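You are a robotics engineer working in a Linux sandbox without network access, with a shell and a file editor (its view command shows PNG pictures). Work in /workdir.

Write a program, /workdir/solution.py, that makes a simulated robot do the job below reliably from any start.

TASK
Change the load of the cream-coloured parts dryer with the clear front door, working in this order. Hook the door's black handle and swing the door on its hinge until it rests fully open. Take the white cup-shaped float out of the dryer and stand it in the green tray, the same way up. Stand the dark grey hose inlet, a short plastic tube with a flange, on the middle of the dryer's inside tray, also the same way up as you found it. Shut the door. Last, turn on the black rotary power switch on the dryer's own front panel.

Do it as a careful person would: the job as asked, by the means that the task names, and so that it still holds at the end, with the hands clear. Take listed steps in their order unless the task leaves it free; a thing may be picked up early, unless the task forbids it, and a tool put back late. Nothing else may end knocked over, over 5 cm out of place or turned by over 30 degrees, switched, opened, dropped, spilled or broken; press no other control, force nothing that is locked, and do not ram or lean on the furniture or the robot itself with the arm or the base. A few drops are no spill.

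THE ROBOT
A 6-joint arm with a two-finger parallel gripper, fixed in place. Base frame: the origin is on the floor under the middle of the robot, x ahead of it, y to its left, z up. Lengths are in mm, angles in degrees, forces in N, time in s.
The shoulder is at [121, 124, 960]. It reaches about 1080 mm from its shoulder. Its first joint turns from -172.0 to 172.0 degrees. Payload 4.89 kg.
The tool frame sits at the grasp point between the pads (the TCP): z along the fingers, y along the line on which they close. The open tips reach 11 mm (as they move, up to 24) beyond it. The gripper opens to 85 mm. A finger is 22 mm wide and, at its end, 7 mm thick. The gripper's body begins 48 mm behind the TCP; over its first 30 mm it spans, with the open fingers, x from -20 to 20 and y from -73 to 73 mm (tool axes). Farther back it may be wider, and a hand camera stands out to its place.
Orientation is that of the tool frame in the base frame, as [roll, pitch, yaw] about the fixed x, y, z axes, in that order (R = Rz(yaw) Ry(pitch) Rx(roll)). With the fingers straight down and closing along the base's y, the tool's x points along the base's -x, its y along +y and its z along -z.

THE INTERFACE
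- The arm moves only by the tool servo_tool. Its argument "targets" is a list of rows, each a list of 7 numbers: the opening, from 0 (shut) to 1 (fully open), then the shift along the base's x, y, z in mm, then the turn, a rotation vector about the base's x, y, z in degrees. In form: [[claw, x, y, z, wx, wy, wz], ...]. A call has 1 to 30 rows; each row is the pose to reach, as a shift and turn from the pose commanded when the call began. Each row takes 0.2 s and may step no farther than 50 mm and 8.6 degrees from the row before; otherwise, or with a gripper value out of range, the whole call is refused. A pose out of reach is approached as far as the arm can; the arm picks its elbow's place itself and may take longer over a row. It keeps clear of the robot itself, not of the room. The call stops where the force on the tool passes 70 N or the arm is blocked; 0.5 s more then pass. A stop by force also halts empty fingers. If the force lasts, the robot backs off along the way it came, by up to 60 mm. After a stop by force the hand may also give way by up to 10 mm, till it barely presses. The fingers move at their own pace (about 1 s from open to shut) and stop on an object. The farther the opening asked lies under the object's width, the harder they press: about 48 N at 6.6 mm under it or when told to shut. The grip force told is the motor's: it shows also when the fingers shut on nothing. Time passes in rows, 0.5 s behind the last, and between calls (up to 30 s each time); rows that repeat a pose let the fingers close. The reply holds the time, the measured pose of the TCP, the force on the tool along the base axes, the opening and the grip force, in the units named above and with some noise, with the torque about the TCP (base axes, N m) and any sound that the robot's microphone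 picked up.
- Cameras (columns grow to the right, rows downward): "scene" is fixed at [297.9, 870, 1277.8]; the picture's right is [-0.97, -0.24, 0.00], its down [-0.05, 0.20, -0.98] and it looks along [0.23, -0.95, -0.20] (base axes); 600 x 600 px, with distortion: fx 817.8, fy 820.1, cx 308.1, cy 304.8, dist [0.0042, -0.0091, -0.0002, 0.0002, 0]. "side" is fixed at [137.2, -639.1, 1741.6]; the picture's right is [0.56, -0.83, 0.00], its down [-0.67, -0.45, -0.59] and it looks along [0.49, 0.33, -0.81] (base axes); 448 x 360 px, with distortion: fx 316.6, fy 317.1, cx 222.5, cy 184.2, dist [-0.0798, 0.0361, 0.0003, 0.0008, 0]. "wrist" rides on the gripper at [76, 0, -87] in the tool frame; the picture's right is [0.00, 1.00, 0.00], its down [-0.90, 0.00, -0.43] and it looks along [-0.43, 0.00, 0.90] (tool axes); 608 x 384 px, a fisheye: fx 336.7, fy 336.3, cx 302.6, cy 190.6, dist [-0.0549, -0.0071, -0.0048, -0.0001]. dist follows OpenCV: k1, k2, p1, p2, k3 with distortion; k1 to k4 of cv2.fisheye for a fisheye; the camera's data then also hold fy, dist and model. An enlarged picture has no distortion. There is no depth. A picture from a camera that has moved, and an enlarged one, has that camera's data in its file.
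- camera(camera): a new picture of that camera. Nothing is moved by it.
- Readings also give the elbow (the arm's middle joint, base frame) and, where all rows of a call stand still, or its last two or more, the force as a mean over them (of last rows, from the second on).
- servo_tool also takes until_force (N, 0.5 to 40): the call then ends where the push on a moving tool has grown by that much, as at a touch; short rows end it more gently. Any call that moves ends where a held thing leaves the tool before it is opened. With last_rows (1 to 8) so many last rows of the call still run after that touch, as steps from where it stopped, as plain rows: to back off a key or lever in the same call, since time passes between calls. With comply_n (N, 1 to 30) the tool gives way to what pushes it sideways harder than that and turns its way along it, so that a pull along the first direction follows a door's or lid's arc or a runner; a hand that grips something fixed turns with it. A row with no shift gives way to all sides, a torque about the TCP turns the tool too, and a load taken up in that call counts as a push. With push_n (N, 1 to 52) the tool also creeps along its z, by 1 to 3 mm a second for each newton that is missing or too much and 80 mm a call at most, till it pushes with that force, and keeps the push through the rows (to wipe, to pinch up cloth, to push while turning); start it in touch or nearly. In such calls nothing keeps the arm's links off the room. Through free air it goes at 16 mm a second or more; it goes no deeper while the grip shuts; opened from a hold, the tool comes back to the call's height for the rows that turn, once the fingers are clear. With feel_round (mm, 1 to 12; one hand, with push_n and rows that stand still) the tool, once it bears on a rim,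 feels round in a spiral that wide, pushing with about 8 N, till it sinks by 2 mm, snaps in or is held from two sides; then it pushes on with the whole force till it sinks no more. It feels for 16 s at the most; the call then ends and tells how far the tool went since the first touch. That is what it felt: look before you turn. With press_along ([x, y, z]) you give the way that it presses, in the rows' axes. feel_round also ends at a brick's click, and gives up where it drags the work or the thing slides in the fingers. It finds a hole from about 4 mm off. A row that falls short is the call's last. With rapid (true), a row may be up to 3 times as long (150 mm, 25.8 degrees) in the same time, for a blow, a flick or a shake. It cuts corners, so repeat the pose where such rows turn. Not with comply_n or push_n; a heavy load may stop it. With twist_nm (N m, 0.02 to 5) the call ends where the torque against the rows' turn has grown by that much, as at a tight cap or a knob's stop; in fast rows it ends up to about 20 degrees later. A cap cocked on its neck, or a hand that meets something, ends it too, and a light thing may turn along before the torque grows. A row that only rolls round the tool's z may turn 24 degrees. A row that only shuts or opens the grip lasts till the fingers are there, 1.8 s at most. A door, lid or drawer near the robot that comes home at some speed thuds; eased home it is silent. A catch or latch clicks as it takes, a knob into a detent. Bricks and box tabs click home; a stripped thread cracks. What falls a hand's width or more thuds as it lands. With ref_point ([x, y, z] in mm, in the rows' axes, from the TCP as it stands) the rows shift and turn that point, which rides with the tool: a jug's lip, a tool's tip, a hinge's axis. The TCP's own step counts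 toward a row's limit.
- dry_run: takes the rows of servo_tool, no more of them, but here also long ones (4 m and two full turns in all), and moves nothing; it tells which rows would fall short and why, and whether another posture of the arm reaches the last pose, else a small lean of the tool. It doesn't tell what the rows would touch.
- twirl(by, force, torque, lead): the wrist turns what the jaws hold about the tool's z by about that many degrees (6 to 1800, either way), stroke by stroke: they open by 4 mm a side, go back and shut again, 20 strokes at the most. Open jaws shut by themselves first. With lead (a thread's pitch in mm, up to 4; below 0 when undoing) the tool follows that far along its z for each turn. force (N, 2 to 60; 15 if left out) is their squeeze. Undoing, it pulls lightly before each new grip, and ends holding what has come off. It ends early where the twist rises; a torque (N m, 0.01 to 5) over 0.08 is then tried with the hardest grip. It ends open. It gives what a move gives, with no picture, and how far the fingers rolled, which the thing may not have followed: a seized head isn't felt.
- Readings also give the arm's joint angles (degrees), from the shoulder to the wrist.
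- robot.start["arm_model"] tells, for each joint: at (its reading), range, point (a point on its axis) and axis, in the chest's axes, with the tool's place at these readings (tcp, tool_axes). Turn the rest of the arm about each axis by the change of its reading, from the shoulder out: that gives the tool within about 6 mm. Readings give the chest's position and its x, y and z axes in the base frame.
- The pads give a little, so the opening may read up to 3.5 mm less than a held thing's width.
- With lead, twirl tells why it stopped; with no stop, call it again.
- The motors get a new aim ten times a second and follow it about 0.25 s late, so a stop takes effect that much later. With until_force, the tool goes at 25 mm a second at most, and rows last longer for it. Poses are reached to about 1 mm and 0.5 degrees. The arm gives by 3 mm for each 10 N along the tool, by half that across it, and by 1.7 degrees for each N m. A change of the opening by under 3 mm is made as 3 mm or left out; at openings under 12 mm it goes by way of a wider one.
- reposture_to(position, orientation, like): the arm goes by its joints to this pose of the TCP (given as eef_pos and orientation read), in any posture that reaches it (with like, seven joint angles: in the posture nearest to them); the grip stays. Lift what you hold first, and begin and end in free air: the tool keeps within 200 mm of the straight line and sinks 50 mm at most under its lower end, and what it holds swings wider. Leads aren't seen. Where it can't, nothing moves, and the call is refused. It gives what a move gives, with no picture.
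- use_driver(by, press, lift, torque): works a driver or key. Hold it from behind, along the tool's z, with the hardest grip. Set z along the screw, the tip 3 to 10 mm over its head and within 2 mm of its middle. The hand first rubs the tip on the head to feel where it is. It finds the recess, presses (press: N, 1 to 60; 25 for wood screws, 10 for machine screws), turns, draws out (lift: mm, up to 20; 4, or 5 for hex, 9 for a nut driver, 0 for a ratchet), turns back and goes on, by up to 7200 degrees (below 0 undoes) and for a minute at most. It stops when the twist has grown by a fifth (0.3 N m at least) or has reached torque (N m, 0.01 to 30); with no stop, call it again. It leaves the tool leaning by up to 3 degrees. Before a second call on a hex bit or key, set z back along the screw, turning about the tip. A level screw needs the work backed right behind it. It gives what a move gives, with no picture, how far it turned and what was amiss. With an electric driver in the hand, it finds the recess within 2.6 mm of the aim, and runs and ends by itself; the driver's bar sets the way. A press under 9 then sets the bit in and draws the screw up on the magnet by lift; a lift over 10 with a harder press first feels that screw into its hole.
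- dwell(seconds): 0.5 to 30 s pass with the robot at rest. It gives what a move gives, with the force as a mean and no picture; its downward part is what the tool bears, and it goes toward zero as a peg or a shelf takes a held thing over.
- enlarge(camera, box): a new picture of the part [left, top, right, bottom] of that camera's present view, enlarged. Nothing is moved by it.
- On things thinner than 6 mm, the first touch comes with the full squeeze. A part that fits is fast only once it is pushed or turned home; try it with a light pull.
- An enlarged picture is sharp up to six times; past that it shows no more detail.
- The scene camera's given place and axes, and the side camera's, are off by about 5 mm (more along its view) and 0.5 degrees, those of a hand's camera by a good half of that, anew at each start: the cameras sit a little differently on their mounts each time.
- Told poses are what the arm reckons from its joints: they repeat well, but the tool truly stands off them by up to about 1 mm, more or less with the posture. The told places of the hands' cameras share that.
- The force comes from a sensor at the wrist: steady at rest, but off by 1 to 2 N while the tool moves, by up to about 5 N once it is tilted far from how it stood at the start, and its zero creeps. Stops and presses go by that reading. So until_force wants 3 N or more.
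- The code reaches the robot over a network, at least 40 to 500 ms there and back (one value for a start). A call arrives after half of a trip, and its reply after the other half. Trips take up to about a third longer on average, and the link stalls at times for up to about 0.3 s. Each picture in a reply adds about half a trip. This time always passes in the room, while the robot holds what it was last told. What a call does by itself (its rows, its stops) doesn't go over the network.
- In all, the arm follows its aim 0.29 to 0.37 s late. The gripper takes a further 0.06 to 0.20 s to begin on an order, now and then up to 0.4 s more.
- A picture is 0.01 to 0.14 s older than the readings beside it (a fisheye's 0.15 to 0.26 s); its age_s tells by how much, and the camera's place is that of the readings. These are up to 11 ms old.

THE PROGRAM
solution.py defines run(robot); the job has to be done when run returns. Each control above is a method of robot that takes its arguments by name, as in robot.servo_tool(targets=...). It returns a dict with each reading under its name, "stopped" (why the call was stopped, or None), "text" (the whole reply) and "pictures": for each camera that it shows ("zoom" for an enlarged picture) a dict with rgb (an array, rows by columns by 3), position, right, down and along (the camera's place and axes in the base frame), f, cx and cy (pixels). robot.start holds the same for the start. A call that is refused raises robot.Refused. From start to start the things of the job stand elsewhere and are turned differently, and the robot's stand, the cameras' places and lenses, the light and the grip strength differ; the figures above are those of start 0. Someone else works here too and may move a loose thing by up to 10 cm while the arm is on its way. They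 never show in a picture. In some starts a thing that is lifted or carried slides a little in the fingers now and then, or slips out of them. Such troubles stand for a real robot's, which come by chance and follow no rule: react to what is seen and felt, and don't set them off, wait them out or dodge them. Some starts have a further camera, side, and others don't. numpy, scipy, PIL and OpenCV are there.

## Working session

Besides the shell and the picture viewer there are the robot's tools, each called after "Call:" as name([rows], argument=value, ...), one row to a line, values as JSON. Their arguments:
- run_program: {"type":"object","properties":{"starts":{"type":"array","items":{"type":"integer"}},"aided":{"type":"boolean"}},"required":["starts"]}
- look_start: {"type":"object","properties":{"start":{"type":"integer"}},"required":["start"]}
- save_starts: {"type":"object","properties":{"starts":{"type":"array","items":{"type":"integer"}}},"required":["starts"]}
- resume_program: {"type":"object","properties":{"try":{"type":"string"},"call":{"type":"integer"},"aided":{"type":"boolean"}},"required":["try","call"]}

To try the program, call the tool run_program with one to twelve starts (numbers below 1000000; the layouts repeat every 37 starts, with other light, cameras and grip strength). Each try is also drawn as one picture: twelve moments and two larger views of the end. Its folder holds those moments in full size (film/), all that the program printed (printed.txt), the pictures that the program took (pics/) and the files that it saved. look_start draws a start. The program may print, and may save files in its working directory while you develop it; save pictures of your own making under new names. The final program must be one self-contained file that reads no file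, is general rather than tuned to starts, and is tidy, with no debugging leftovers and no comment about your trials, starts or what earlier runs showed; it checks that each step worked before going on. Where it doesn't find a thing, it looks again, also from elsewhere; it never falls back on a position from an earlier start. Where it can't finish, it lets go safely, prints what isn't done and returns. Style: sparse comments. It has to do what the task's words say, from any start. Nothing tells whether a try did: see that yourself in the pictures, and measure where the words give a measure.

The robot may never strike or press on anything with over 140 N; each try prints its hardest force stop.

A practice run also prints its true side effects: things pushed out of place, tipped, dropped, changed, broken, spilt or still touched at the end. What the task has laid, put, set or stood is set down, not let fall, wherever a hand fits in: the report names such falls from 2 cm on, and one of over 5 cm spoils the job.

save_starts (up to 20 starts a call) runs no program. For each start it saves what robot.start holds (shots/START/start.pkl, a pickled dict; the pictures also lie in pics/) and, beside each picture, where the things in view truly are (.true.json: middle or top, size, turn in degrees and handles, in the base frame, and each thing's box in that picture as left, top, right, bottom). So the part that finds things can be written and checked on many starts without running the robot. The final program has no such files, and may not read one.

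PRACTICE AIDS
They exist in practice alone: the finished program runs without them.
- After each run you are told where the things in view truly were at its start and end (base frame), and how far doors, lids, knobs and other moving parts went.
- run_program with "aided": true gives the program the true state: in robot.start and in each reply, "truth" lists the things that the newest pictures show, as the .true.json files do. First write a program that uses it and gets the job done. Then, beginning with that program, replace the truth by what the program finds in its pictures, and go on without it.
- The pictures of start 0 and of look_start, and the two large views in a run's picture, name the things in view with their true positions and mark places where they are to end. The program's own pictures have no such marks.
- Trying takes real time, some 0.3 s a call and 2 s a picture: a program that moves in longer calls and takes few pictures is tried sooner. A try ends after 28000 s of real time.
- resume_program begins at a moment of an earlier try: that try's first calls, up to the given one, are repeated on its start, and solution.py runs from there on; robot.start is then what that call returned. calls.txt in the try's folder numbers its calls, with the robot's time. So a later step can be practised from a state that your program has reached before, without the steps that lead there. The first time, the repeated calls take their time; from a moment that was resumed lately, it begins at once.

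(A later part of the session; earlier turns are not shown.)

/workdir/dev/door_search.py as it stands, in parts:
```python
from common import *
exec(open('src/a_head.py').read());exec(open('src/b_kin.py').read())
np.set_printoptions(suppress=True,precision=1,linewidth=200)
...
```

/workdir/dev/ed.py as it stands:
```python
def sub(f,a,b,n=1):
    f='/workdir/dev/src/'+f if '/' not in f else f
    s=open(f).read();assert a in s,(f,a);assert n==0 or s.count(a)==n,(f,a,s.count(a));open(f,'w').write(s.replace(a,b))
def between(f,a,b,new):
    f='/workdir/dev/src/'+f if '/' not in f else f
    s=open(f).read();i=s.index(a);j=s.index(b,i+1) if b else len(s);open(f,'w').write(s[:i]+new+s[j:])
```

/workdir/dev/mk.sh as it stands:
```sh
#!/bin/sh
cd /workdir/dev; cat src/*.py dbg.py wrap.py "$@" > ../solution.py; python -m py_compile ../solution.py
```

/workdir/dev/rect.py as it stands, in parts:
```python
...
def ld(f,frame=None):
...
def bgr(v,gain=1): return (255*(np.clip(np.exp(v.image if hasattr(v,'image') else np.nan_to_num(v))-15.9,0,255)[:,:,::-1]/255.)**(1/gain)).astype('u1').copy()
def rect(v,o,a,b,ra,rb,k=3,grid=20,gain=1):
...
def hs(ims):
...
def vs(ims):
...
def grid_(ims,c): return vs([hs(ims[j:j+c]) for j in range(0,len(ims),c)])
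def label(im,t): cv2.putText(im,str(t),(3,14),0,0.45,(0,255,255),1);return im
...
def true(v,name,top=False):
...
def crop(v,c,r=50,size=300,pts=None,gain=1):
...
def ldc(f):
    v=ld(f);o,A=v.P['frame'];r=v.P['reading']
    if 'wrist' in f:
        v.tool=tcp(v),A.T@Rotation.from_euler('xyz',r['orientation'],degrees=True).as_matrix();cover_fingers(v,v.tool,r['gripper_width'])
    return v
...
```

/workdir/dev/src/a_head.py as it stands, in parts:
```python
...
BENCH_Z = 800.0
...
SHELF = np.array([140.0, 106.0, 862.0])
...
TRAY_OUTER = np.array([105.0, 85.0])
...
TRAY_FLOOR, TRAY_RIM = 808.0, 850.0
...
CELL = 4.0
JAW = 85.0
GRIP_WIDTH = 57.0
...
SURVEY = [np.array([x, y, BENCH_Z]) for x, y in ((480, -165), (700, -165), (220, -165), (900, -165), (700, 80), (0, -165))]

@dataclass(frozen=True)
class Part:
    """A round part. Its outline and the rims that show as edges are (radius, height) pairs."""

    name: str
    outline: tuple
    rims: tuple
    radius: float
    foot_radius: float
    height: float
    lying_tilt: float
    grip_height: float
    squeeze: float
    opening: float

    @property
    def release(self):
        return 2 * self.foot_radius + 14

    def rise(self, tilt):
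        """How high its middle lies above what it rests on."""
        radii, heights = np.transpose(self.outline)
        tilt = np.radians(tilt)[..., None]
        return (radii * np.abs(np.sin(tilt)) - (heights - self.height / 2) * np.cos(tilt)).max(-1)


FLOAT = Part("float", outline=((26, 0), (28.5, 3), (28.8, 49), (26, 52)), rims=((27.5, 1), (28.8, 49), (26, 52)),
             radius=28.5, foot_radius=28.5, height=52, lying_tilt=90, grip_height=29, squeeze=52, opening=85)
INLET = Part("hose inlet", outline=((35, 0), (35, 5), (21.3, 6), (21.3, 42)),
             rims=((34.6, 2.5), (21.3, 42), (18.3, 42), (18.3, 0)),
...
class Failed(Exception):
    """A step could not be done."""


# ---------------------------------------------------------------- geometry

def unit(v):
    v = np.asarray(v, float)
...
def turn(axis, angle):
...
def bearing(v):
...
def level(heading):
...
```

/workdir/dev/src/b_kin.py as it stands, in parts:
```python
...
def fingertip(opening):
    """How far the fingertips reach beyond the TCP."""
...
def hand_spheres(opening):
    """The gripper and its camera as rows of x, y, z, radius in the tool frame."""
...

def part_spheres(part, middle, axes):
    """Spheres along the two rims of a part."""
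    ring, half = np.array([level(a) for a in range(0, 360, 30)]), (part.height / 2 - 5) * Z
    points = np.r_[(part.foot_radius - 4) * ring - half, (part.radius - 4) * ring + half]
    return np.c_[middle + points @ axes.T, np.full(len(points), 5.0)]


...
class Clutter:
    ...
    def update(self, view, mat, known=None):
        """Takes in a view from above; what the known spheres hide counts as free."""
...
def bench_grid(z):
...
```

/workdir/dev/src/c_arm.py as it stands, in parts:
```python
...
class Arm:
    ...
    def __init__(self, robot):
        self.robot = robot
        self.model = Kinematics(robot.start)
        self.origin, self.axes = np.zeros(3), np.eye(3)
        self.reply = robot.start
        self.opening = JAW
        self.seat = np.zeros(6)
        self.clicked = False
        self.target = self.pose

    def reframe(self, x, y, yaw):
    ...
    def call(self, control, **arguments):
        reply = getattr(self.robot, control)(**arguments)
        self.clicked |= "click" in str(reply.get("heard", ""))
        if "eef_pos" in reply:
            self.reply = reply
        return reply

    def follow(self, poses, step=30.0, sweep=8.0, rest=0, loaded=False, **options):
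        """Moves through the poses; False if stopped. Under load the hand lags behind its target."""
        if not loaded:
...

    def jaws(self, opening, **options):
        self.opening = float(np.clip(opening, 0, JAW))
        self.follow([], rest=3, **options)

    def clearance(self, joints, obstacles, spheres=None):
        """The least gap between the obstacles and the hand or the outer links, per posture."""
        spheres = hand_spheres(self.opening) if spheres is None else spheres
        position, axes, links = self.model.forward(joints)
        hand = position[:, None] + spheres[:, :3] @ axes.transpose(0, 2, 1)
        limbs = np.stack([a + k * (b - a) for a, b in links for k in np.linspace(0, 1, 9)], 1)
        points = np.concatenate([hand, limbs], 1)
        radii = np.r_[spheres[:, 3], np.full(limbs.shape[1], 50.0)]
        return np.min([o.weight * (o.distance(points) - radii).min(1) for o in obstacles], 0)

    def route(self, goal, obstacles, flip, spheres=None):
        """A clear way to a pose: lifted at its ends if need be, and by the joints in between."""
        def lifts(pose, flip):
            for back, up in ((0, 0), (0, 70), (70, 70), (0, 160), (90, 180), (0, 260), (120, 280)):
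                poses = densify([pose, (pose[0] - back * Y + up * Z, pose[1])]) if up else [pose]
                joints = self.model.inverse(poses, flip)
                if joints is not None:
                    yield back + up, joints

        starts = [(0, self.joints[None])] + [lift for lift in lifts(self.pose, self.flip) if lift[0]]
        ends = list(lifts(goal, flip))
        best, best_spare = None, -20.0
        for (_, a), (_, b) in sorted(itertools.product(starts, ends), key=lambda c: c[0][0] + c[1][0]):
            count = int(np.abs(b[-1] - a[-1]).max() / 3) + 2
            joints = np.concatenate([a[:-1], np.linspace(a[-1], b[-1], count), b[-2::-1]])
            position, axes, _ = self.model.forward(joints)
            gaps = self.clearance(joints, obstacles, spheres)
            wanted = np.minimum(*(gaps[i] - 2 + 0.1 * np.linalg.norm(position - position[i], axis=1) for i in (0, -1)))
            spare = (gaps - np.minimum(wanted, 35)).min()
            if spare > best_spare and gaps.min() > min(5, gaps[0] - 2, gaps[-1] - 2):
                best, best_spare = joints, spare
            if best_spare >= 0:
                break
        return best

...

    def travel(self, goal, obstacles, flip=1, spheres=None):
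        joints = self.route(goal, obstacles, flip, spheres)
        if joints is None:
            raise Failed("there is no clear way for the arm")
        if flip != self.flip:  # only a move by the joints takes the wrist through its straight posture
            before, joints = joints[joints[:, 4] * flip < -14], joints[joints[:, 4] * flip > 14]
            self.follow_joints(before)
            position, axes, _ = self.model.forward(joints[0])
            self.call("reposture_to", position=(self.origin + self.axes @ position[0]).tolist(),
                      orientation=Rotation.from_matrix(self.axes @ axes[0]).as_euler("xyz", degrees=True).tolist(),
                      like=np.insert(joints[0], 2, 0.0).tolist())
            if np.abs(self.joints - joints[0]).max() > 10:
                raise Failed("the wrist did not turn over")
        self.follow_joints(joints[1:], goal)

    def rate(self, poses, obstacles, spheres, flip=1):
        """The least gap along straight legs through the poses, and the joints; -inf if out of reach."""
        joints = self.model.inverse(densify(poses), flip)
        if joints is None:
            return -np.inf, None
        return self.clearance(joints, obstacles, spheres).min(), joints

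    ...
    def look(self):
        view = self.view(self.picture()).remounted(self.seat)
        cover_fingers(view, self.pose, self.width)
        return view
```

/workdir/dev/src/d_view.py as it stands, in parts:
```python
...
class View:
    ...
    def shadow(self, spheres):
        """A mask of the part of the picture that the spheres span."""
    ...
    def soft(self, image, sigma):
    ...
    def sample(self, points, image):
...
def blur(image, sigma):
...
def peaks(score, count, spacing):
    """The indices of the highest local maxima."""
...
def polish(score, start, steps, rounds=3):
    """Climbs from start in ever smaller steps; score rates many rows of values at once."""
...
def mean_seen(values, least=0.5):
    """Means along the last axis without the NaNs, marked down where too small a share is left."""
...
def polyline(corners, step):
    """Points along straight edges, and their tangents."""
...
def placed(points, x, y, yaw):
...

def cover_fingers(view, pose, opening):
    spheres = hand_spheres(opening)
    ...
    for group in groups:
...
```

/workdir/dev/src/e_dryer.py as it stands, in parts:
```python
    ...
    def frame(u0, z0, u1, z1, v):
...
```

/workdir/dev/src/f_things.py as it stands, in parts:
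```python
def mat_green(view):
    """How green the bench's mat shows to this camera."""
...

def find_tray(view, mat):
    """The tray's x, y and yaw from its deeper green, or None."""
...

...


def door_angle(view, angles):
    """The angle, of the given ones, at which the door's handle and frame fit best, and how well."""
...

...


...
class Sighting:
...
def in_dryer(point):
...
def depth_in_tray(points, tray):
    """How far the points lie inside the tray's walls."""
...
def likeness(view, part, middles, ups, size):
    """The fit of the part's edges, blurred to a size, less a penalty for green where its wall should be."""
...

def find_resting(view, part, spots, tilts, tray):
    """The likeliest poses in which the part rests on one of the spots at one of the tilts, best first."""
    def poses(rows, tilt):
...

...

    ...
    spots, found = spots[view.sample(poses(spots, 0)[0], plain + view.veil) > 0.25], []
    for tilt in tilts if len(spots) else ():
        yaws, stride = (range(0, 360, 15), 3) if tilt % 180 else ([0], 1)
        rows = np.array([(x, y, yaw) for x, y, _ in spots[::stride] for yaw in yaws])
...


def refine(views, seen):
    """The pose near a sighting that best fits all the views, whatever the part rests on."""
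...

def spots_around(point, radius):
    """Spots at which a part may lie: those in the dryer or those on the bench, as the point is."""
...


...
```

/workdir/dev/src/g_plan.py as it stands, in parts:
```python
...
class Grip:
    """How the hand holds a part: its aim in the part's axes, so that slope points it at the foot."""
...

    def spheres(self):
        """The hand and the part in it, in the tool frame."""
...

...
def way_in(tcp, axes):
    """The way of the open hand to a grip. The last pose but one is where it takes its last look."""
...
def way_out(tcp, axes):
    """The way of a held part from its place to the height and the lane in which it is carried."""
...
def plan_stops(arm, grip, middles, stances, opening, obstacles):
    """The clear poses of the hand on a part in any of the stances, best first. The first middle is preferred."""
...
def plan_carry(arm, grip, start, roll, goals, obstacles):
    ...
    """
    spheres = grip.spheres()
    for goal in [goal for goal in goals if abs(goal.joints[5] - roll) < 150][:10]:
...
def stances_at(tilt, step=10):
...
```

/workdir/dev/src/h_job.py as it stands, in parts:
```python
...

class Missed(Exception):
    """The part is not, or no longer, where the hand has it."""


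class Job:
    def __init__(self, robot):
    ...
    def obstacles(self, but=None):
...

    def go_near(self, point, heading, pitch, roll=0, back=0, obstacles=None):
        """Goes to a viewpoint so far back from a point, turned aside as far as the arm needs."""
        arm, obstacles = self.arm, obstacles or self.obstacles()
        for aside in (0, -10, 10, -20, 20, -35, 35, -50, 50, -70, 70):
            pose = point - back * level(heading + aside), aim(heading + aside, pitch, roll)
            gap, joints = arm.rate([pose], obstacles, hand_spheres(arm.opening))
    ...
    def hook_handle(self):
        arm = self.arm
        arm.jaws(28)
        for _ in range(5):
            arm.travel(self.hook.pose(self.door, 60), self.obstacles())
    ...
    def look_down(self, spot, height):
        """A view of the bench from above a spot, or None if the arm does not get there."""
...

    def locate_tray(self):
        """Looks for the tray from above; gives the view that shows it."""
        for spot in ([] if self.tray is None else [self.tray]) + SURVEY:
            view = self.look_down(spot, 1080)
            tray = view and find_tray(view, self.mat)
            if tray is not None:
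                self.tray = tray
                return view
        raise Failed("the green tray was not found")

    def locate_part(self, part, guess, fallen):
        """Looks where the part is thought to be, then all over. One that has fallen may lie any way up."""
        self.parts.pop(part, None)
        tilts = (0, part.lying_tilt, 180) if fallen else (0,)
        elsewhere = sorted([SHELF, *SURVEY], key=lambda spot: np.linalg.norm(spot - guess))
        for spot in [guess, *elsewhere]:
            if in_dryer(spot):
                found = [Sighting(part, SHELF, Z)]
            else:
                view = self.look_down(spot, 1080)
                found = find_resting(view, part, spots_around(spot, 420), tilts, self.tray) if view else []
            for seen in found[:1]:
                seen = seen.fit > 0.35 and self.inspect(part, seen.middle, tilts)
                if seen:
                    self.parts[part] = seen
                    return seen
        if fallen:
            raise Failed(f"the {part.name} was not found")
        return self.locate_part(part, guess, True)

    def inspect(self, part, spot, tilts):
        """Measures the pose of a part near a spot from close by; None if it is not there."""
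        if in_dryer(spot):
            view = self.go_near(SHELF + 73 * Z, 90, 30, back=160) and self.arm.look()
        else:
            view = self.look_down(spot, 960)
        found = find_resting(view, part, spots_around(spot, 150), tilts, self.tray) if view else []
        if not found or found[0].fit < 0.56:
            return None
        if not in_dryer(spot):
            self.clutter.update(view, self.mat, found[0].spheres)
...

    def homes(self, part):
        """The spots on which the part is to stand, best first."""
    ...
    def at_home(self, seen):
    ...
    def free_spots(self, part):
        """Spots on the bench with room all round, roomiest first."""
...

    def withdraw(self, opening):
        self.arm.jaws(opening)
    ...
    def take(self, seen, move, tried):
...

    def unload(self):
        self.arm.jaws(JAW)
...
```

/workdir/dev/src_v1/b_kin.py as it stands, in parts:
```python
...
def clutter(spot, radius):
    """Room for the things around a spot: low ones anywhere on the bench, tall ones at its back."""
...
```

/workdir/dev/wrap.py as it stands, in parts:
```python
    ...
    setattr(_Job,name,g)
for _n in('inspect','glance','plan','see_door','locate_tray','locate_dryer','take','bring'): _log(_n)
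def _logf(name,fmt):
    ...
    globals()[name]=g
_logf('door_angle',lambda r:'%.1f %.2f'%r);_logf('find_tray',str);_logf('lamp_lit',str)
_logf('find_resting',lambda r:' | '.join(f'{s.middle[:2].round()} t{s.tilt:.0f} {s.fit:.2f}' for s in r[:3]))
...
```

```bash
cd /workdir; cat > dev/lg.sh <<'E'
#!/bin/sh
for d in /workdir/runs/$1*; do echo "== $d $(grep -c '^#' $d/printed.txt) calls"; grep -v '^ *$' $d/printed.txt | grep -E -v "^#|${2:-^  \. find_r}|>> take None|>> bring Stop|^ {5}" | cut -c1-190; done
E
chmod +x dev/lg.sh; dev/lg.sh 017
```

```text
== /workdir/runs/017_start0 219 calls
>> locate_dryer (array([ 887.5, -263.5,    0. ]), -134.88447988015977, array([ 1. ,  1.6, -2.4, -0.1,  0.3, -0.1]), 0.2756672203540802) (1.9s)
  . door_angle 0.1 0.76
>> see_door 0.0 (0.0s)
  . door_angle 110.0 0.86
>> see_door 110.0 (0.0s)
  . find_tray [ 383.  -154.2    6.4]
>> locate_tray [ 383.  -154.2    6.4] (0.4s)
>> inspect float [150.2 112.6 888. ] tilt 0 yaw 0 fit 0.79  TRUE [150.9 112.8 888. ] tilt 0 (0.5s)
>> plan worth 18 grip 42,0.0,0.0 from h105 w12 to [ 383.  -154.2  834. ] up [0. 0. 1.] h90 w16 way 2 (7.5s)
>> glance float [150.8 112.2 888. ] tilt 0 yaw 0 fit 0.76  TRUE [150.9 112.8 888. ] tilt 0 (0.2s)
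>> bring raised Missed(array([ 383. , -160.7,  911.1]))
>> inspect float [ 366.4 -181.2  834. ] tilt 180 yaw 0 fit 0.91  TRUE [ 367.4 -181.1  834. ] tilt 0 (0.8s)
>> plan worth 9 grip -55,0,0.0 from h100 w9 to [ 584.  -212.   828.8] up [-0.9 -0.5  0. ] h-150 w9 way 4 (13.2s)
>> glance float [ 365.8 -179.4  834. ] tilt 180 yaw 0 fit 0.74  TRUE [ 367.4 -181.1  834. ] tilt 0 (0.2s)
>> take raised Missed(array([ 366.1, -184.3,  844.5]))
>> inspect float [ 424.  -130.4  834. ] tilt 180 yaw 0 fit 0.91  TRUE [ 425.5 -130.3  834. ] tilt 0 (0.7s)
>> plan worth 7 grip -55,0,0.0 from h50 w5 to [648.  -64.  828.8] up [1. 0. 0.] h0 w9 way 4 (11.9s)
>> glance float [ 425.2 -129.2  834. ] tilt 180 yaw 0 fit 0.93  TRUE [ 425.5 -130.3  834. ] tilt 0 (0.2s)
>> glance float [646.  -61.  828.8] tilt 90 yaw 0 fit 0.85  TRUE [648.3 -60.7 829. ] tilt 90 (0.4s)
>> inspect float [647.  -61.  828.8] tilt 90 yaw -179 fit 0.88  TRUE [648.3 -60.7 829. ] tilt 90 (0.8s)
>> plan worth 20 grip 55,180,0.0 from h1 w16 to [ 184. -100.  826.] up [0. 0. 1.] h70 w17 way 4 (1.0s)
>> glance float [645.8 -61.  828.8] tilt 90 yaw 1 fit 0.81  TRUE [648.3 -60.7 829. ] tilt 90 (0.4s)
>> take raised Missed()
>> inspect float [647.  -61.  828.8] tilt 90 yaw 180 fit 0.92  TRUE [648.3 -60.7 829. ] tilt 90 (0.9s)
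>> plan worth 20 grip 55,180,0.0 from h-0 w15 to [ 184. -100.  826.] up [0. 0. 1.] h70 w17 way 4 (0.9s)
>> glance float [645.2 -61.  828.8] tilt 90 yaw -2 fit 0.82  TRUE [648.3 -60.7 829. ] tilt 90 (0.4s)
>> take raised Missed()
>> inspect float [647.  -60.8 828.8] tilt 90 yaw -178 fit 0.91  TRUE [648.3 -60.7 829. ] tilt 90 (0.9s)
>> plan worth 20 grip 55,180,0.0 from h2 w16 to [ 184. -100.  826.] up [0. 0. 1.] h70 w17 way 4 (0.9s)
>> glance float [645.4 -60.8 828.8] tilt 90 yaw -1 fit 0.84  TRUE [648.3 -60.7 829. ] tilt 90 (0.4s)
>> take raised Missed()
>> inspect float [646.8 -61.  828.8] tilt 90 yaw -179 fit 0.92  TRUE [648.3 -60.7 829. ] tilt 90 (0.9s)
>> plan worth 20 grip 55,180,0.0 from h1 w16 to [ 184. -100.  826.] up [0. 0. 1.] h70 w17 way 4 (0.9s)
>> glance float [645.6 -61.  828.8] tilt 90 yaw -2 fit 0.83  TRUE [648.3 -60.7 829. ] tilt 90 (0.5s)
>> take raised Missed()
>> inspect float [646.8 -60.6 828.8] tilt 90 yaw -178 fit 0.91  TRUE [648.3 -60.7 829. ] tilt 90 (0.8s)
>> plan worth 20 grip 55,180,0.0 from h2 w16 to [ 184. -100.  826.] up [0. 0. 1.] h70 w17 way 4 (0.9s)
>> glance float [645.  -61.4 828.8] tilt 90 yaw -0 fit 0.81  TRUE [648.3 -60.7 829. ] tilt 90 (0.3s)
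>> take raised Missed()
>> inspect float [646.8 -61.  828.8] tilt 90 yaw -179 fit 0.89  TRUE [648.3 -60.7 829. ] tilt 90 (0.8s)
>> plan worth 20 grip 55,180,0.0 from h1 w16 to [ 184. -100.  826.] up [0. 0. 1.] h70 w17 way 4 (0.9s)
>> glance float [646.6 -61.  828.8] tilt 90 yaw 180 fit 0.81  TRUE [648.3 -60.7 829. ] tilt 90 (0.4s)
>> glance float [ 183.2 -101.   826. ] tilt 0 yaw 0 fit 0.91  TRUE [184.4 -99.4 826. ] tilt 0 (0.2s)
>> inspect float [184.8 -99.4 826. ] tilt 0 yaw 0 fit 0.87  TRUE [184.4 -99.4 826. ] tilt 0 (0.7s)
>> plan worth 22 grip 60,0.0,0.0 from h160 w16 to [ 383.  -154.2  834. ] up [0. 0. 1.] h90 w16 way 2 (0.5s)
>> glance float [ 184.8 -100.   826. ] tilt 0 yaw 0 fit 0.94  TRUE [184.4 -99.4 826. ] tilt 0 (0.1s)
  . find_tray [ 381.5 -154.8    6. ]
>> glance float [ 383.2 -153.6  834. ] tilt 0 yaw 0 fit 0.93  TRUE [ 383.  -154.2  834. ] tilt 0 (0.1s)
>> inspect hose inlet [ 555.2 -125.2  821. ] tilt 0 yaw 0 fit 0.83  TRUE [ 555.6 -124.9  821. ] tilt 0 (0.2s)
>> plan worth 20 grip 42,0.0,0.0 from h140 w16 to [140. 106. 883.] up [0. 0. 1.] h110 w14 way 2 (0.3s)
>> glance hose inlet [ 554.8 -124.   821. ] tilt 0 yaw 0 fit 0.86  TRUE [ 555.6 -124.9  821. ] tilt 0 (0.1s)
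>> bring raised Missed(array([ 559.2, -128. ,  909.8]))
>> inspect hose inlet [ 543.2 -120.6  821. ] tilt 0 yaw 0 fit 0.85  TRUE [ 544.3 -120.6  821. ] tilt 0 (0.7s)
>> plan worth 20 grip 42,0.0,0.0 from h140 w15 to [140. 106. 883.] up [0. 0. 1.] h110 w14 way 2 (0.2s)
>> glance hose inlet [ 542. -120.  821.] tilt 0 yaw 0 fit 0.86  TRUE [ 544.3 -120.6  821. ] tilt 0 (0.1s)
>> glance hose inlet [137.2 106.8 883. ] tilt 0 yaw 0 fit 0.85  TRUE [138.1 107.2 883. ] tilt 0 (0.2s)
Stopped: there is no clear way for the arm. Not done: shutting the door, turning on the power.
== /workdir/runs/017_start18 81 calls
>> locate_dryer (array([ 853.2, -229.9,    0. ]), -135.43833585309486, array([-2.3,  2.2, -2.9, -0. ,  0.1,  0.3]), 0.2555713653564453) (1.7s)
  . door_angle -0.1 0.82
>> see_door 0.0 (0.0s)
  . door_angle 109.1 0.84
>> see_door 110.0 (0.0s)
  . find_tray [ 368.  -205.5    5.2]
>> locate_tray [ 368.  -205.5    5.2] (0.4s)
>> inspect float [156.4 133.2 888. ] tilt 0 yaw 0 fit 0.83  TRUE [156.9 134.7 888. ] tilt 0 (0.5s)
>> plan worth 22 grip 38,0.0,0.0 from h85 w16 to [184. -84. 826.] up [0. 0. 1.] h50 w16 way 2 (7.5s)
>> glance float [144.2 105.4 888. ] tilt 0 yaw 0 fit 0.68  TRUE [144.3 107.8 888. ] tilt 0 (0.2s)
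>> take raised Missed()
>> inspect float [144.  106.4 888. ] tilt 0 yaw 0 fit 0.86  TRUE [144.3 107.8 888. ] tilt 0 (0.9s)
>> plan worth 15 grip 42,0.0,0.0 from h110 w10 to [ 368.  -205.5  834. ] up [0. 0. 1.] h90 w14 way 2 (8.0s)
>> glance float [144.4 106.2 888. ] tilt 0 yaw 0 fit 0.75  TRUE [144.3 107.8 888. ] tilt 0 (0.2s)
  . find_tray [ 367.  -208.2    5.2]
>> glance float [ 366.6 -204.8  834. ] tilt 0 yaw 0 fit 0.86  TRUE [ 368.1 -203.8  834. ] tilt 0 (0.2s)
>> inspect hose inlet [ 541.2 -111.   821. ] tilt 0 yaw 0 fit 0.85  TRUE [ 542.  -109.8  821. ] tilt 0 (0.2s)
>> plan worth 20 grip 42,0.0,0.0 from h130 w16 to [140. 106. 883.] up [0. 0. 1.] h110 w14 way 2 (0.3s)
>> glance hose inlet [ 542.4 -111.8  821. ] tilt 0 yaw 0 fit 0.86  TRUE [ 542.  -109.8  821. ] tilt 0 (0.2s)
>> glance hose inlet [138.2 106.4 883. ] tilt 0 yaw 0 fit 0.87  TRUE [138.  108.4 883. ] tilt 0 (0.2s)
Stopped: there is no clear way for the arm. Not done: shutting the door, turning on the power.
== /workdir/runs/017_start4 74 calls
>> locate_dryer (array([766.4, 439.4,   0. ]), -90.20914578811413, array([-1.3, -0.1, -1.9,  0.2,  0.3,  0. ]), 0.28030240535736084) (1.8s)
  . door_angle 0.2 0.78
>> see_door 0.0 (0.0s)
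  . door_angle 109.4 0.88
>> see_door 110.0 (0.0s)
  . find_tray [ 561.8 -171.2   -2.2]
>> locate_tray [ 561.8 -171.2   -2.2] (0.4s)
>> inspect float [161.6 107.4 888. ] tilt 0 yaw 0 fit 0.84  TRUE [161.  107.2 888. ] tilt 0 (0.5s)
>> plan worth 11 grip 46,0.0,0.0 from h90 w7 to [ 562.4 -155.3  834. ] up [0. 0. 1.] h50 w12 way 1 (14.2s)
>> glance float [161.4 107.4 888. ] tilt 0 yaw 0 fit 0.78  TRUE [161.  107.2 888. ] tilt 0 (0.2s)
  . find_tray [ 561.  -171.5   -2.2]
>> glance float [ 561.6 -155.6  834. ] tilt 0 yaw 0 fit 0.95  TRUE [ 561.  -156.3  834. ] tilt 0 (0.2s)
>> inspect hose inlet [ 762.2 -120.6  821. ] tilt 0 yaw 0 fit 0.83  TRUE [ 761.8 -120.6  821. ] tilt 0 (0.2s)
>> plan worth 19 grip 42,0.0,0.0 from h100 w16 to [140. 106. 883.] up [0. 0. 1.] h110 w13 way 2 (1.7s)
>> glance hose inlet [ 761.8 -120.6  821. ] tilt 0 yaw 0 fit 0.87  TRUE [ 761.8 -120.6  821. ] tilt 0 (0.2s)
>> glance hose inlet [140.2 106.2 883. ] tilt 0 yaw 0 fit 0.89  TRUE [140.  107.2 883. ] tilt 0 (0.2s)
Stopped: there is no clear way for the arm. Not done: shutting the door, turning on the power.
== /workdir/runs/017_start9 62 calls
>> locate_dryer (array([ 708.3, -299.7,    0. ]), -134.90213405196775, array([ 0.7,  3.3,  2.7,  0.1, -0. ,  0.2]), 0.2899544835090637) (1.9s)
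  . door_angle 0.1 0.76
>> see_door 0.0 (0.0s)
  . door_angle 110.4 0.86
>> see_door 110.0 (0.0s)
  . find_tray [ 613.5 -221.5   88.5]
>> locate_tray [ 613.5 -221.5   88.5] (0.4s)
>> inspect float [160.6 118.8 888. ] tilt 0 yaw 0 fit 0.83  TRUE [159.  118.5 888. ] tilt 0 (0.3s)
>> plan worth 17 grip 38,0.0,0.0 from h70 w16 to [ 613.5 -221.5  834. ] up [0. 0. 1.] h0 w12 way 2 (4.3s)
>> glance float [158.8 115.  888. ] tilt 0 yaw 0 fit 0.49  TRUE [159.  118.5 888. ] tilt 0 (0.2s)
  . find_tray None
  . find_tray None
  . find_tray None
  . find_tray None
  . find_tray [ 604.5 -218.5   90.4]
>> locate_tray [ 604.5 -218.5   90.4] (1.4s)
>> bring raised Failed('the arm was stopped on its way (stopped in row 9: the held thing left the tool; the commanded pose is now the measured one)')
Stopped: the arm was stopped on its way (stopped in row 9: the held thing left the tool; the commanded pose is now the measured one). Not done: standing the float in the green tray, standing
```

```bash
cd /workdir/dev; grep -B9 -A3 "take raised Missed(arr" ../runs/017_start0/printed.txt | cut -c1-210; cat > t.py <<'E'
from rect import *
ims=[]
F=sorted(glob.glob('/workdir/runs/017_start0/p*wrist.pkl'))
for f in F[6:]:
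    v=ld(f);t=true(v,'float')
    if t and np.isfinite(v.sample(t['c'],v.grey)) and np.linalg.norm(t['c']-v.position)<300: ims.append(label(crop(v,t['c'],55,240),f[-14:-10]+' t%d'%t['tilt']))
ims=ims[:10]+ims[-8:-3]
G=sorted(glob.glob('/workdir/runs/017_start9/p*wrist.pkl'))[7:10]
cv2.imwrite('v.jpg',vs([grid_(ims,5),hs([cv2.resize(bgr(ld(f)),None,fx=.7,fy=.7) for f in G])]))
E
python t.py
```

```text
#52 servo 2  t 151.2 [ 373.8 -219.8  927.1] F [-0.3 -0.4  0.9] M [-0.04, -0.02, -0.02] w 85.2 0.0 q [-64, 9, 133, 173, 74, -24]  
#53 dwell 0 {'seconds': 0.5} t 152.4 [ 373.8 -219.8  927.3] F [ 0.1 -0.5  1. ] M [-0.04, 0.01, 0.0] w 85.2 0.0 q [-64, 9, 133, 173, 74, -24]  
#54 camera {'camera': 'wrist'}
  . find_resting [ 366. -179.] t180 0.74 | [ 366. -179.] t180 0.74 | [ 366. -179.] t180 0.74
>> glance float [ 365.8 -179.4  834. ] tilt 180 yaw 0 fit 0.74  TRUE [ 367.4 -181.1  834. ] tilt 0 (0.2s)
#55 servo 20 {'until_force': 6} t 157.8 [ 366.1 -184.3  844.5] F [-0.1 -0.3  1.1] M [-0.06, -0.01, -0.02] w 85.2 0.0 q [-61, 25, 130, 187, 75, -22]  
#56 servo 3  t 159.9 [ 366.1 -184.3  844.5] F [-0.  -0.4  1.2] M [-0.04, 0.02, 0.0] w 52.4 0.1 q [-61, 25, 130, 187, 75, -22]  
#57 servo 3  t 161.7 [ 366.1 -184.3  844.5] F [-0.  -0.4  1.2] M [-0.04, 0.02, 0.0] w 85.2 0.1 q [-61, 25, 130, 187, 75, -22]  
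#58 servo 10  t 164.6 [ 372.3 -218.6  928.3] F [ 0.1 -0.2  0.6] M [-0.02, 0.04, -0.01] w 85.2 0.0 q [-64, 9, 133, 173, 74, -24]  
>> take raised Missed(array([ 366.1, -184.3,  844.5]))
#59 servo 30  t 171.4 [ 366.8 -272.1 1069.8] F [-0.1 -0.1  0.5] M [-0.01, 0.01, -0.01] w 85.2 0.0 q [-61, -12, 122, 134, 83, 154]  
#60 servo 2  t 172.7 [ 365.8 -278.5 1080.4] F [-0.1  0.3  1. ] M [-0.08, 0.01, 0.0] w 85.2 0.1 q [-60, -13, 120, 132, 83, 166]  
#61 dwell 0 {'seconds': 0.5} t 173.9 [ 365.8 -278.4 1080.3] F [-0.1  0.1  0.9] M [-0.06, 0.01, -0.01] w 85.2 0.0 q [-60, -13, 120, 132, 83, 166]  
```

View /workdir/dev/v.jpg

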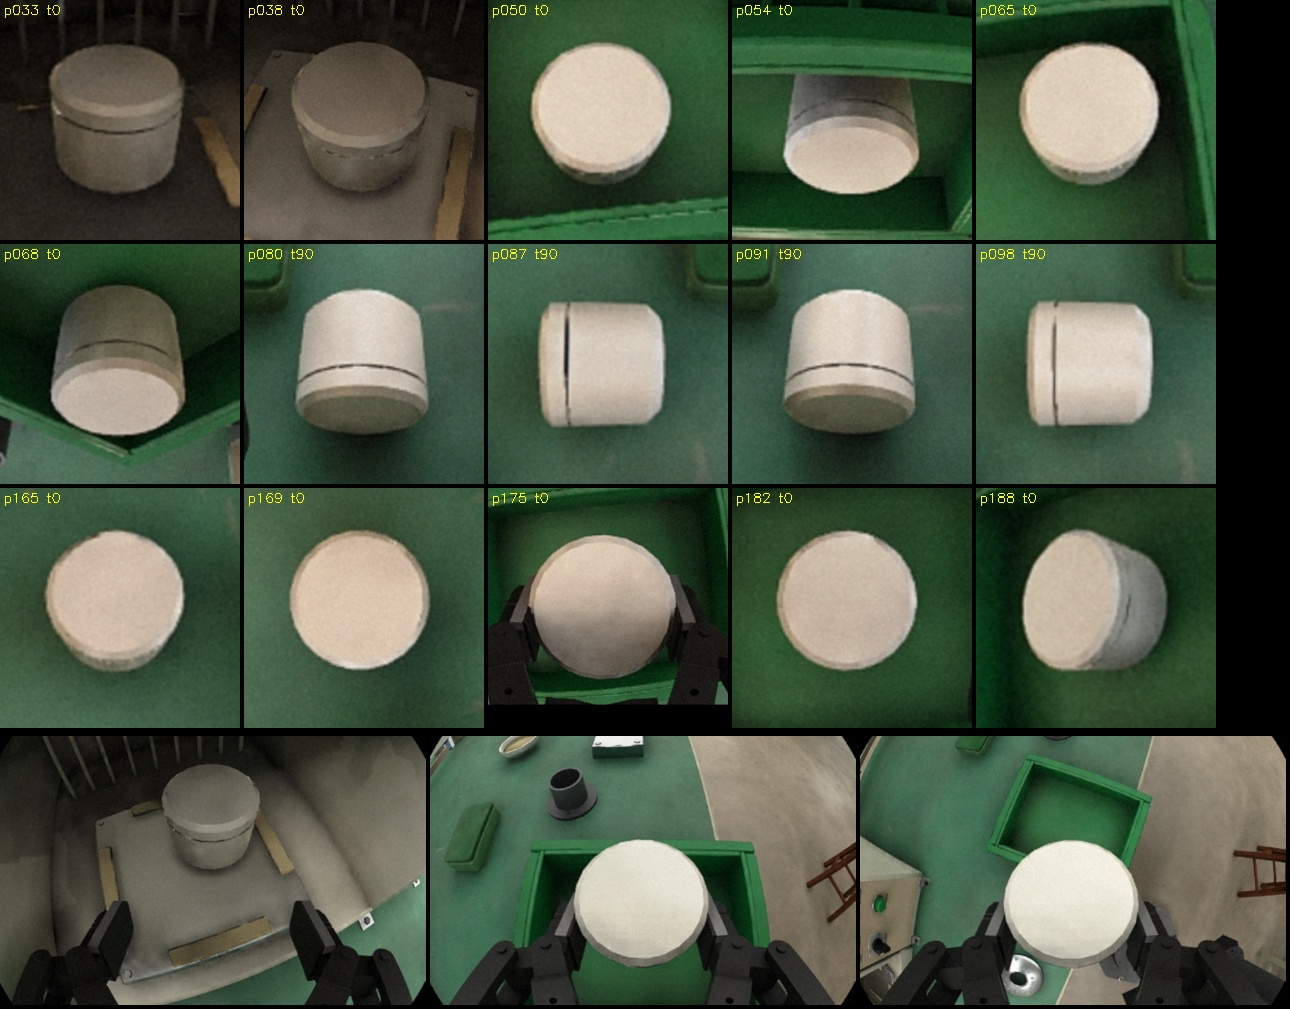

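```bash
cd /workdir/dev; cat > t.py <<'E'
from ed import *
between('f_things.py','def find_tray','def door_angle','''def find_tray(views, mat, guess=None):
    """The tray's x, y and yaw from its deeper green, or None. With a guess it is sought only there."""
    def contrast(place):
        steps = []
        for view, deep in zip(views, depths):
            points, inward = placed(rim[:, 0], *place), placed(np.cross(Z, rim[:, 1]), 0, 0, place[2])
            points[((points - view.position) * inward).sum(1) > 0, 2] = BENCH_Z + 3  # a near wall shows to its foot
            steps += [view.sample(points + d * inward, deep) - view.sample(points - d * inward, deep) for d in (1.5, 4, 9)]
        return mean_seen(np.concatenate(steps), least)

    (a, b), least = TRAY_OUTER, 0.8 / len(views) if guess is None else 0.25
    rim = polyline([(x, y, TRAY_RIM) for x, y in ((a, b), (-a, b), (-a, -b), (a, -b), (a, b))], 6)
    depths = [np.clip((view.soft(view.green, 1.0) / mat - 1.25) / 0.6, 0, 1) for view in views]
    guesses = [guess]
    if guess is None:
        grid = bench_grid(TRAY_RIM - 10)
        plan = mean_seen(np.dstack([view.sample(grid, deep) - 0.2 for view, deep in zip(views, depths)]), 0.1) + 0.2
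        patch, yaws, matches = np.moveaxis(np.mgrid[-40:41, -40:41, 0:1][..., 0], 0, -1) * CELL, range(0, 180, 6), []
        for yaw in yaws:
            depth = (np.abs(placed(patch, 0, 0, -yaw)[..., :2]) - TRAY_OUTER).max(-1)
            matches.append(cv2.filter2D(plan, -1, np.select([depth < -18, depth < 0, depth < 18], [0.2, 1, -0.7])))
        guesses = [(*grid[i, j, :2], yaws[k]) for k, i, j in peaks(np.array(matches), 4, 7)]
    found = [polish(lambda places: np.array(list(map(contrast, places))), start, (6, 6, 3), 4) for start in guesses]
    score, place = max(found, key=lambda f: f[0], default=(0, None))
    print("   tray score", score)
    return place if score > 0.45 else None


''')
sub('f_things.py','def spots_around','''def track(view, seen):
    """The sighting, shifted on the level to where it fits the view best."""
    def fit(middles, size):
        return likeness(view, seen.part, middles, np.tile(seen.up, (len(middles), 1)), size)

    around = seen.middle + np.mgrid[-36:37:3, -36:37:3, 0:1].reshape(3, -1).T
    found = [polish(lambda middles: fit(middles, 0.8), start, (1.5, 1.5, 0))
             for start in (seen.middle, around[fit(around, 1.5).argmax()])]
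    score, middle = max(found, key=lambda f: f[0])
    return Sighting(seen.part, middle, seen.up, score)


def groove_depth(view, middle, up):
    """How much darker the float's wall is where its groove would be, were its top towards up."""
    toward = unit(np.cross(np.cross(up, view.position - middle), up))
    ring = middle + FLOAT.radius * np.array([turn(up, a) @ toward for a in range(-50, 51, 4)])
    points = ring + (GROOVE - FLOAT.height / 2 + np.arange(-6, 6.1, 0.5))[:, None, None] * up
    wall = view.sample(points, view.soft(view.grey, 0.7))
    wall[:, (view.sample(points, blur(view.green, 1.0)) > 0.2).any(0)] = np.nan
    return mean_seen(np.minimum(wall[:-10], wall[10:]) - wall[5:-5]).max()


def by_groove(views, seen):
    """The float's sighting, turned the way up that its groove shows: its outline is alike both ways."""
    up = seen.up if seen.up[2] > 0 else -seen.up
    high, low = (max(groove_depth(view, seen.middle, end) for view in views) for end in (up, -up))
    print("   groove", high, low)
    if not seen.lying:
        low = max(low, 0.03)  # the lower end may be hidden
    return Sighting(FLOAT, seen.middle, up if high > low else -up, seen.fit)


def spots_around''')
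sub('a_head.py','INLET = Part','GROOVE = 41.0\nINLET = Part')
sub('a_head.py','''    """A step could not be done."""
''','''    """A step could not be done."""


class Dropped(Exception):
    """The part has left the fingers."""
''')
sub('c_arm.py','''        self.clicked = False
''','''        self.clicked = False
        self.grip = None
''')
sub('c_arm.py','''            self.reply = reply
        return reply''','''            self.reply = reply
        if self.grip and not self.holding:
            self.grip = None
            raise Dropped()
        return reply''')
sub('c_arm.py','''    def jaws(self, opening, **options):
        self.opening = float(np.clip(opening, 0, JAW))
        self.follow([], rest=3, **options)
''','''    def jaws(self, opening):
        self.opening, self.grip = float(np.clip(opening, 0, JAW)), None
        self.follow([], rest=3)

    def grasp(self, grip):
        self.jaws(grip.squeeze)
        self.grip = grip if self.holding else None
        return self.holding

    @property
    def spheres(self):
        return self.grip.spheres if self.grip else hand_spheres(self.opening)
''')
sub('c_arm.py','''    def clearance(self, joints, obstacles, spheres=None):
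        """The least gap between the obstacles and the hand or the outer links, per posture."""
        spheres = hand_spheres(self.opening) if spheres is None else spheres
''','''    def clearance(self, joints, obstacles, spheres):
        """The least gap between the obstacles and the hand or the outer links, per posture."""
''')
sub('c_arm.py','def route(self, goal, obstacles, flip, spheres=None)','def route(self, goal, obstacles, flip)')
sub('c_arm.py','gaps = self.clearance(joints, obstacles, spheres)','gaps = self.clearance(joints, obstacles, self.spheres)')
sub('c_arm.py','''flip=1, spheres=None):
        joints = self.route(goal, obstacles, flip, spheres)''','''flip=1):
        joints = self.route(goal, obstacles, flip)''')
sub('c_arm.py','''        cover_fingers(view, self.pose, self.width)
        return view''','''        tcp, axes = self.pose
        for spheres in finger_groups(self.width) + ([self.grip.held] if self.grip else []):
            view.veil[view.shadow(np.c_[tcp + spheres[:, :3] @ axes.T, spheres[:, 3] + 3]) > 0] = np.nan
        return view''')
between('d_view.py','def cover_fingers',None,'')
sub('b_kin.py','def part_spheres','''def finger_groups(opening):
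    """The fingers' spheres, in four groups that each span a convex piece."""
    spheres = hand_spheres(opening)
    spheres = spheres[np.abs(spheres[:, 0]) < 20]
    depth = fingertip(opening) - spheres[:, 2]
    return ([spheres[(side * spheres[:, 1] > opening / 2) & (depth < 46)] for side in (-1, 1)]
            + [spheres[(side * spheres[:, 1] >= 0) & (depth > 42) & (depth < 100)] for side in (-1, 1)])


def part_spheres''')
between('g_plan.py','    def spheres(self)','@dataclass\nclass Stop','''    @property
    def held(self):
        """The part's spheres in the tool frame."""
        tcp, tool = self.pose(0 * Z, np.eye(3))
        return part_spheres(self.part, -tcp @ tool, tool.T)

    @property
    def spheres(self):
        return np.r_[hand_spheres(GRIP_WIDTH), self.held]


''')
sub('g_plan.py','grip.spheres()','grip.spheres')
sub('/workdir/dev/rect.py',''';cover_fingers(v,v.tool,r['gripper_width'])''','''
        for s in finger_groups(r['gripper_width'])+([Grip(FLOAT,40).held] if r['grasp_force']>2 else []): v.veil[v.shadow(np.c_[v.tool[0]+s[:,:3]@v.tool[1].T,s[:,3]+3])>0]=np.nan''')

sub('h_job.py','''class Missed(Exception):
    """The part is not, or no longer, where the hand has it."""


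''','')
sub('h_job.py','''    def go_near(''','''    def leave_dryer(self):
        if in_dryer(self.arm.pose[0] + 20 * Y) and self.door:
            self.arm.move(way_in(*self.arm.pose)[:1], step=20)

    def go_near(''')
sub('h_job.py','''        for aside in (0, -10, 10, -20, 20, -35, 35, -50, 50, -70, 70):
''','''        self.leave_dryer()
        for aside in (0, -10, 10, -20, 20, -35, 35, -50, 50, -70, 70, -90, 90):
''')
sub('h_job.py','''        arm.jaws(28)
        for _ in range(5):''','''        self.leave_dryer()
        arm.jaws(28)
        for _ in range(5):''')
between('h_job.py','    def locate_tray','    def homes','''    def locate_tray(self):
        for spot in ([] if self.tray is None else [self.tray]) + SURVEY:
            view = self.look_down(spot, 1080)
            tray = view and find_tray([view], self.mat)
            if tray is not None:
                self.tray = tray
                return view
        raise Failed("the green tray was not found")

    def locate_part(self, part, guess, fallen):
        """Looks where the part is thought to be, then all over. One that has fallen may lie any way up."""
        self.parts.pop(part, None)
        for spot in [guess, *sorted([SHELF, *SURVEY], key=lambda spot: np.linalg.norm(spot - guess))]:
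            for candidate in [spot] if in_dryer(spot) else self.candidates(part, spot, fallen):
                seen = self.inspect(part, candidate, fallen)
                if seen:
                    self.parts[part] = seen
                    return seen
        if fallen:
            raise Failed(f"the {part.name} was not found")
        return self.locate_part(part, guess, True)

    def candidates(self, part, spot, fallen):
        """Up to three places on the bench around a spot that look like the part from high above."""
        view, places = self.look_down(spot, 1080), []
        for seen in find_resting(view, part, spots_around(spot, 420), fallen, self.tray) if view else []:
            if seen.fit > 0.45 and all(np.linalg.norm(seen.middle - place) > 100 for place in places):
                places.append(seen.middle)
        return places[:3]

    def inspect(self, part, spot, fallen):
        """Measures the pose of a part near a spot from close by; None if it is not there."""
        inside = in_dryer(spot)
        view = self.look_across(SHELF + 73 * Z, 90) if inside else self.look_down(spot, 960)
        spots = spots_around(SHELF, 200) if inside else spots_around(spot, 130)
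        found = find_resting(view, part, spots, fallen, self.tray) if view else []
        if not found or found[0].fit < (0.35 if fallen else 0.55):
            return None
        seen = self.study(view, found) if fallen else found[0]
        if seen and not inside:
            self.clutter.update(view, self.mat, seen.spheres)
        return seen

    def study(self, view, found):
        """Settles the pose of a fallen part with a second view, from its side. It may lean on something."""
        part, middle = found[0].part, found[0].middle
        side = self.look_across(*((SHELF + 55 * Z, 110) if in_dryer(middle) else (middle + 75 * Z, 90)))
        side = side or self.look_across(middle + 130 * Z, 90)
        if side is None:
            return None
        views = [view, side]
        seen = max((refine(views, seen) for seen in found[:10]), key=lambda seen: seen.fit)
        if seen.fit < 0.55:
            return None
        return by_groove(views, seen) if part is FLOAT else seen

    def follow_tray(self):
        """Checks on the tray from above it with a part in the hand. True if it is still in its place."""
        arm, (tcp, axes) = self.arm, self.arm.pose
        views = [arm.look()]
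        tray = find_tray(views, self.mat, self.tray)
        if tray is not None and np.abs((tray - self.tray) * (1, 1, 2)).max() < 8:
            return True
        for up, back in ((90, 0), (130, 90), (190, 40)):
            pose = tcp + up * Z - back * level(bearing(axes[:, 2])), axes
            if arm.rate([arm.pose, pose], self.obstacles(but=arm.grip.part), arm.spheres)[0] > 6:
                arm.move([pose], step=20)
                views.append(arm.look())
                tray = find_tray(views, self.mat)
                if tray is not None:
                    self.tray = tray
                    return False
        self.locate_tray()
        return False

''')
sub('h_job.py','''    def locate_tray''','''    def look_across(self, point, heading):
        return self.arm.look() if self.go_near(point, heading, 30, back=160) else None

    def locate_tray''')
sub('f_things.py','''def find_resting(view, part, spots, tilts, tray):
    """The likeliest poses in which the part rests on one of the spots at one of the tilts, best first."""''','''def find_resting(view, part, spots, fallen, tray):
    """The likeliest poses in which the part rests on one of the spots, best first: upright, unless fallen."""''')
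sub('f_things.py','''    for tilt in tilts if len(spots) else ():
''','''    if not len(spots):
        return found
    for tilt in (0, part.lying_tilt, 180) if fallen else (0,):
''')
between('h_job.py','    def withdraw','    def unload','''    def take(self, seen, move, tried, sure):
        """Grips the part, checking on the way in that it is still there. False if it has to be sought again."""
        arm, way = self.arm, way_in(*move.source.pose)
        arm.opening = seen.part.opening
        arm.travel(way[0], self.obstacles())
        arm.move(way[1:-1], step=15)
        now = track(arm.look(), seen)
        if not (now.near(seen) or sure):
            return False
        if now.near(seen) and now.fit > 0.6:
            seen, way = now, way_in(*move.grip.pose(now.middle, move.source.axes))
        reached = arm.follow(way[-2:], step=5, until_force=6)
        if reached and (sure or track(arm.look(), seen).near(seen)) and arm.grasp(move.grip):
            return True
        if sure:
            tried.append(way[-1][1])
        arm.jaws(seen.part.opening)
        arm.move(way[-2:-1], step=10)
        return False

    def bring(self, move):
        """Carries the held part to above its place, following the tray if that has been moved."""
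        arm, part, goal = self.arm, move.grip.part, move.goal
        del self.parts[part]
        arm.move(way_out(*arm.pose)[1:], step=12)
        arm.move(move.way, step=22, sweep=5)
        for _ in range(4):
            if depth_in_tray(goal.middle, self.tray) < 0 or self.follow_tray():
                break
            middles = self.homes(part) + part.height / 2 * Z
            goals = plan_stops(arm, move.grip, middles, stances_at(0), part.release, self.obstacles())
            goals = goals or plan_stops(arm, move.grip, self.free_spots(part) + part.height / 2 * Z, stances_at(0),
                                        part.release, self.obstacles())
            if not goals:
                raise Failed("the hand cannot get at the tray")
            goal = max(goals, key=lambda goal: goal.worth - abs(goal.joints[5] - arm.joints[5]) / 30)
            arm.travel(way_out(*goal.pose)[-1], self.obstacles())
        return goal

    def set_down(self, part, goal):
        """Lowers the part until it bears, and lets go. It may hang lower than it was taken."""
        arm, (tcp, axes) = self.arm, goal.pose
        sag = np.clip(1.5 * (GRIP_WIDTH - 3 - arm.width), 0, 12)
        arm.move([(p + sag * Z, r) for p, r in way_out(tcp, axes)[:0:-1]], step=15)
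        if arm.follow([(tcp + 14 * Z, axes)], step=5, until_force=5):
            arm.follow([(tcp - 6 * Z, axes)], step=1.5, until_force=4)
        arm.jaws(part.release)
        arm.move(way_in(*arm.pose)[-2:-1], step=10)

    def deliver(self, part, guess, fallen=False):
        """Stands the part in its place, taking it up again wherever it ends up otherwise."""
        tried, missed = [], None
        for _ in range(16):
            seen = self.locate_part(part, guess, fallen)
            move = self.plan(seen, tried)
            if not self.take(seen, move, tried, sure=missed is not None and seen.near(missed)):
                guess, missed = seen.middle, seen
                continue
            tried, missed = [], None
            try:
                goal = self.bring(move)
                self.set_down(part, goal)
            except Dropped:
                guess, fallen = self.arm.pose[0], True
                self.arm.jaws(part.opening)
                self.arm.move(way_out(*self.arm.pose)[1:], step=12)
                continue
            seen = track(self.arm.look(), Sighting(part, goal.middle, goal.axes[:, 2]))
            stands = seen.upright and seen.fit > 0.55
            self.parts[part] = seen
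            if stands and part is FLOAT:
                self.locate_tray()
            if stands and self.at_home(seen):
                return
            guess, fallen = goal.middle, not stands
        raise Failed(f"the {part.name} could not be stood in its place")

''')
sub('f_things.py','''    @property
    def spheres(self):
        return part_spheres(self.part''','''    def near(self, other):
        return self.fit > 0.3 and np.linalg.norm(self.middle - other.middle) < 7

    @property
    def spheres(self):
        return part_spheres(self.part''')
sub('/workdir/dev/wrap.py',"'inspect','glance',","'inspect','study','follow_tray',")
sub('/workdir/dev/wrap.py',"_logf('lamp_lit',str)","_logf('lamp_lit',str);_logf('track',lambda s:f'{s.middle} {s.fit:.2f}')")
E
python t.py; ./mk.sh; cat > t_tray.py <<'E'
from rect import *
import time,rect
S=[]
rect.print=lambda *a:S.append(a[1])
for R in sorted(glob.glob('/workdir/runs/008*')+glob.glob('/workdir/runs/017*')):
    F=sorted(glob.glob(R+'/p*wrist.pkl'));vv=[ldc(f) for f in F[:16]]
    sv=[v for v in vv if tcp(v)[2]>1075]
    mat=mat_green(sv[0]);out=[]
    for f,v in zip(F,vv):
        t=true(v,'good tray')
        if not t: continue
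        T=np.r_[t['c'][:2],t['a']]
        def e(p): return ('-' if p is None else '%.0f,%.0f,%.0f'%(*(p[:2]-t['c'][:2]),(p[2]-t['a']+90)%180-90))+'(%.2f)'%S[-1]
        if v.P['reading']['grasp_force']>2 and np.linalg.norm(tcp(v)[:2]-T[:2])<120:
            out.append('hand '+e(find_tray([v],mat,T))+' off '+e(find_tray([v],mat,T+(50,30,0)))+' glob '+e(find_tray([v],mat)))
        elif 1105>tcp(v)[2]>1075: out.append(e(find_tray([v],mat)))
    print(R[-11:],round(mat,2),' | '.join(out))
E
python t_tray.py
```

```text
008_start10 0.28 1,3,0(0.82) | hand 0,0,0(0.95) off -(0.43) glob 0,-1,0(0.61) | 1,2,0(0.82)
008_start11 0.25 3,1,0(0.94) | hand 2,0,0(0.94) off -(0.08) glob 3,-0,0(0.60) | 2,0,1(0.93)
008_start12 0.28 -1,0,0(0.88) | hand -1,1,0(0.97) off -(0.01) glob -1,1,0(0.56) | -2,1,0(0.86)
008_start13 0.23 3,5,-0(0.91) | hand 2,1,0(0.92) off -(0.03) glob 1,1,-0(0.59) | 2,4,-0(0.90)
/008_start3 0.24 4,3,0(0.74) | hand -2,-1,0(0.88) off -(0.01) glob -1,-0,0(0.57) | 3,3,0(0.74) | 3,3,0(0.73)
008_start32 0.28 -3,3,-0(0.77) | hand -3,2,-0(0.89) off 18,-3,0(0.47) glob -3,2,-0(0.57) | -6,3,-0(0.74) | -5,3,-0(0.76)
/008_start4 0.27 -0,-2,-1(0.92) | hand -2,-1,-1(0.97) off -2,-1,-1(0.97) glob -2,-0,-1(0.54) | -1,-1,-1(0.92)
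/008_start5 0.27 -1,-1,0(0.79) | hand -2,5,-0(0.80) off -(0.24) glob -3,-2,-0(0.52) | -1,0,-0(0.79)
/008_start6 0.24 0,1,-0(0.83) | hand 1,-2,-1(0.84) off -(0.28) glob 0,-2,-1(0.54) | 0,1,-0(0.82) | 1,0,-0(0.83)
/008_start7 0.27 1,3,0(0.92) | hand 1,0,0(0.94) off -(0.04) glob 1,0,0(0.61) | 1,3,0(0.92) | 0,3,0(0.93)Traceback (most recent call last):
  File "/workdir/dev/t_tray.py", line 8, in <module>
    mat=mat_green(sv[0]);out=[]
                  ~~^^^
IndexError: list index out of range
```

```bash
cd /workdir/dev; cat > t.py <<'E'
from ed import *
sub('f_things.py','if score > 0.45 else None','if score > (0.5 if guess is None else 0.65) else None')
E
python t.py; ./mk.sh; cat > lg.sh <<'E'
#!/bin/sh
for d in /workdir/runs/$1*; do echo "== $d $(grep -c '^#' $d/printed.txt) calls"; grep -v '^ *$' $d/printed.txt | grep -E -v "^#|${2:-^  \. find_r|find_tray|tray score|see_door|locate_dryer|locate_tray}|>> take True|>> bring Stop|^ {5}|follow_tray True" | cut -c1-170; done
E
```

```text
(no output)
```

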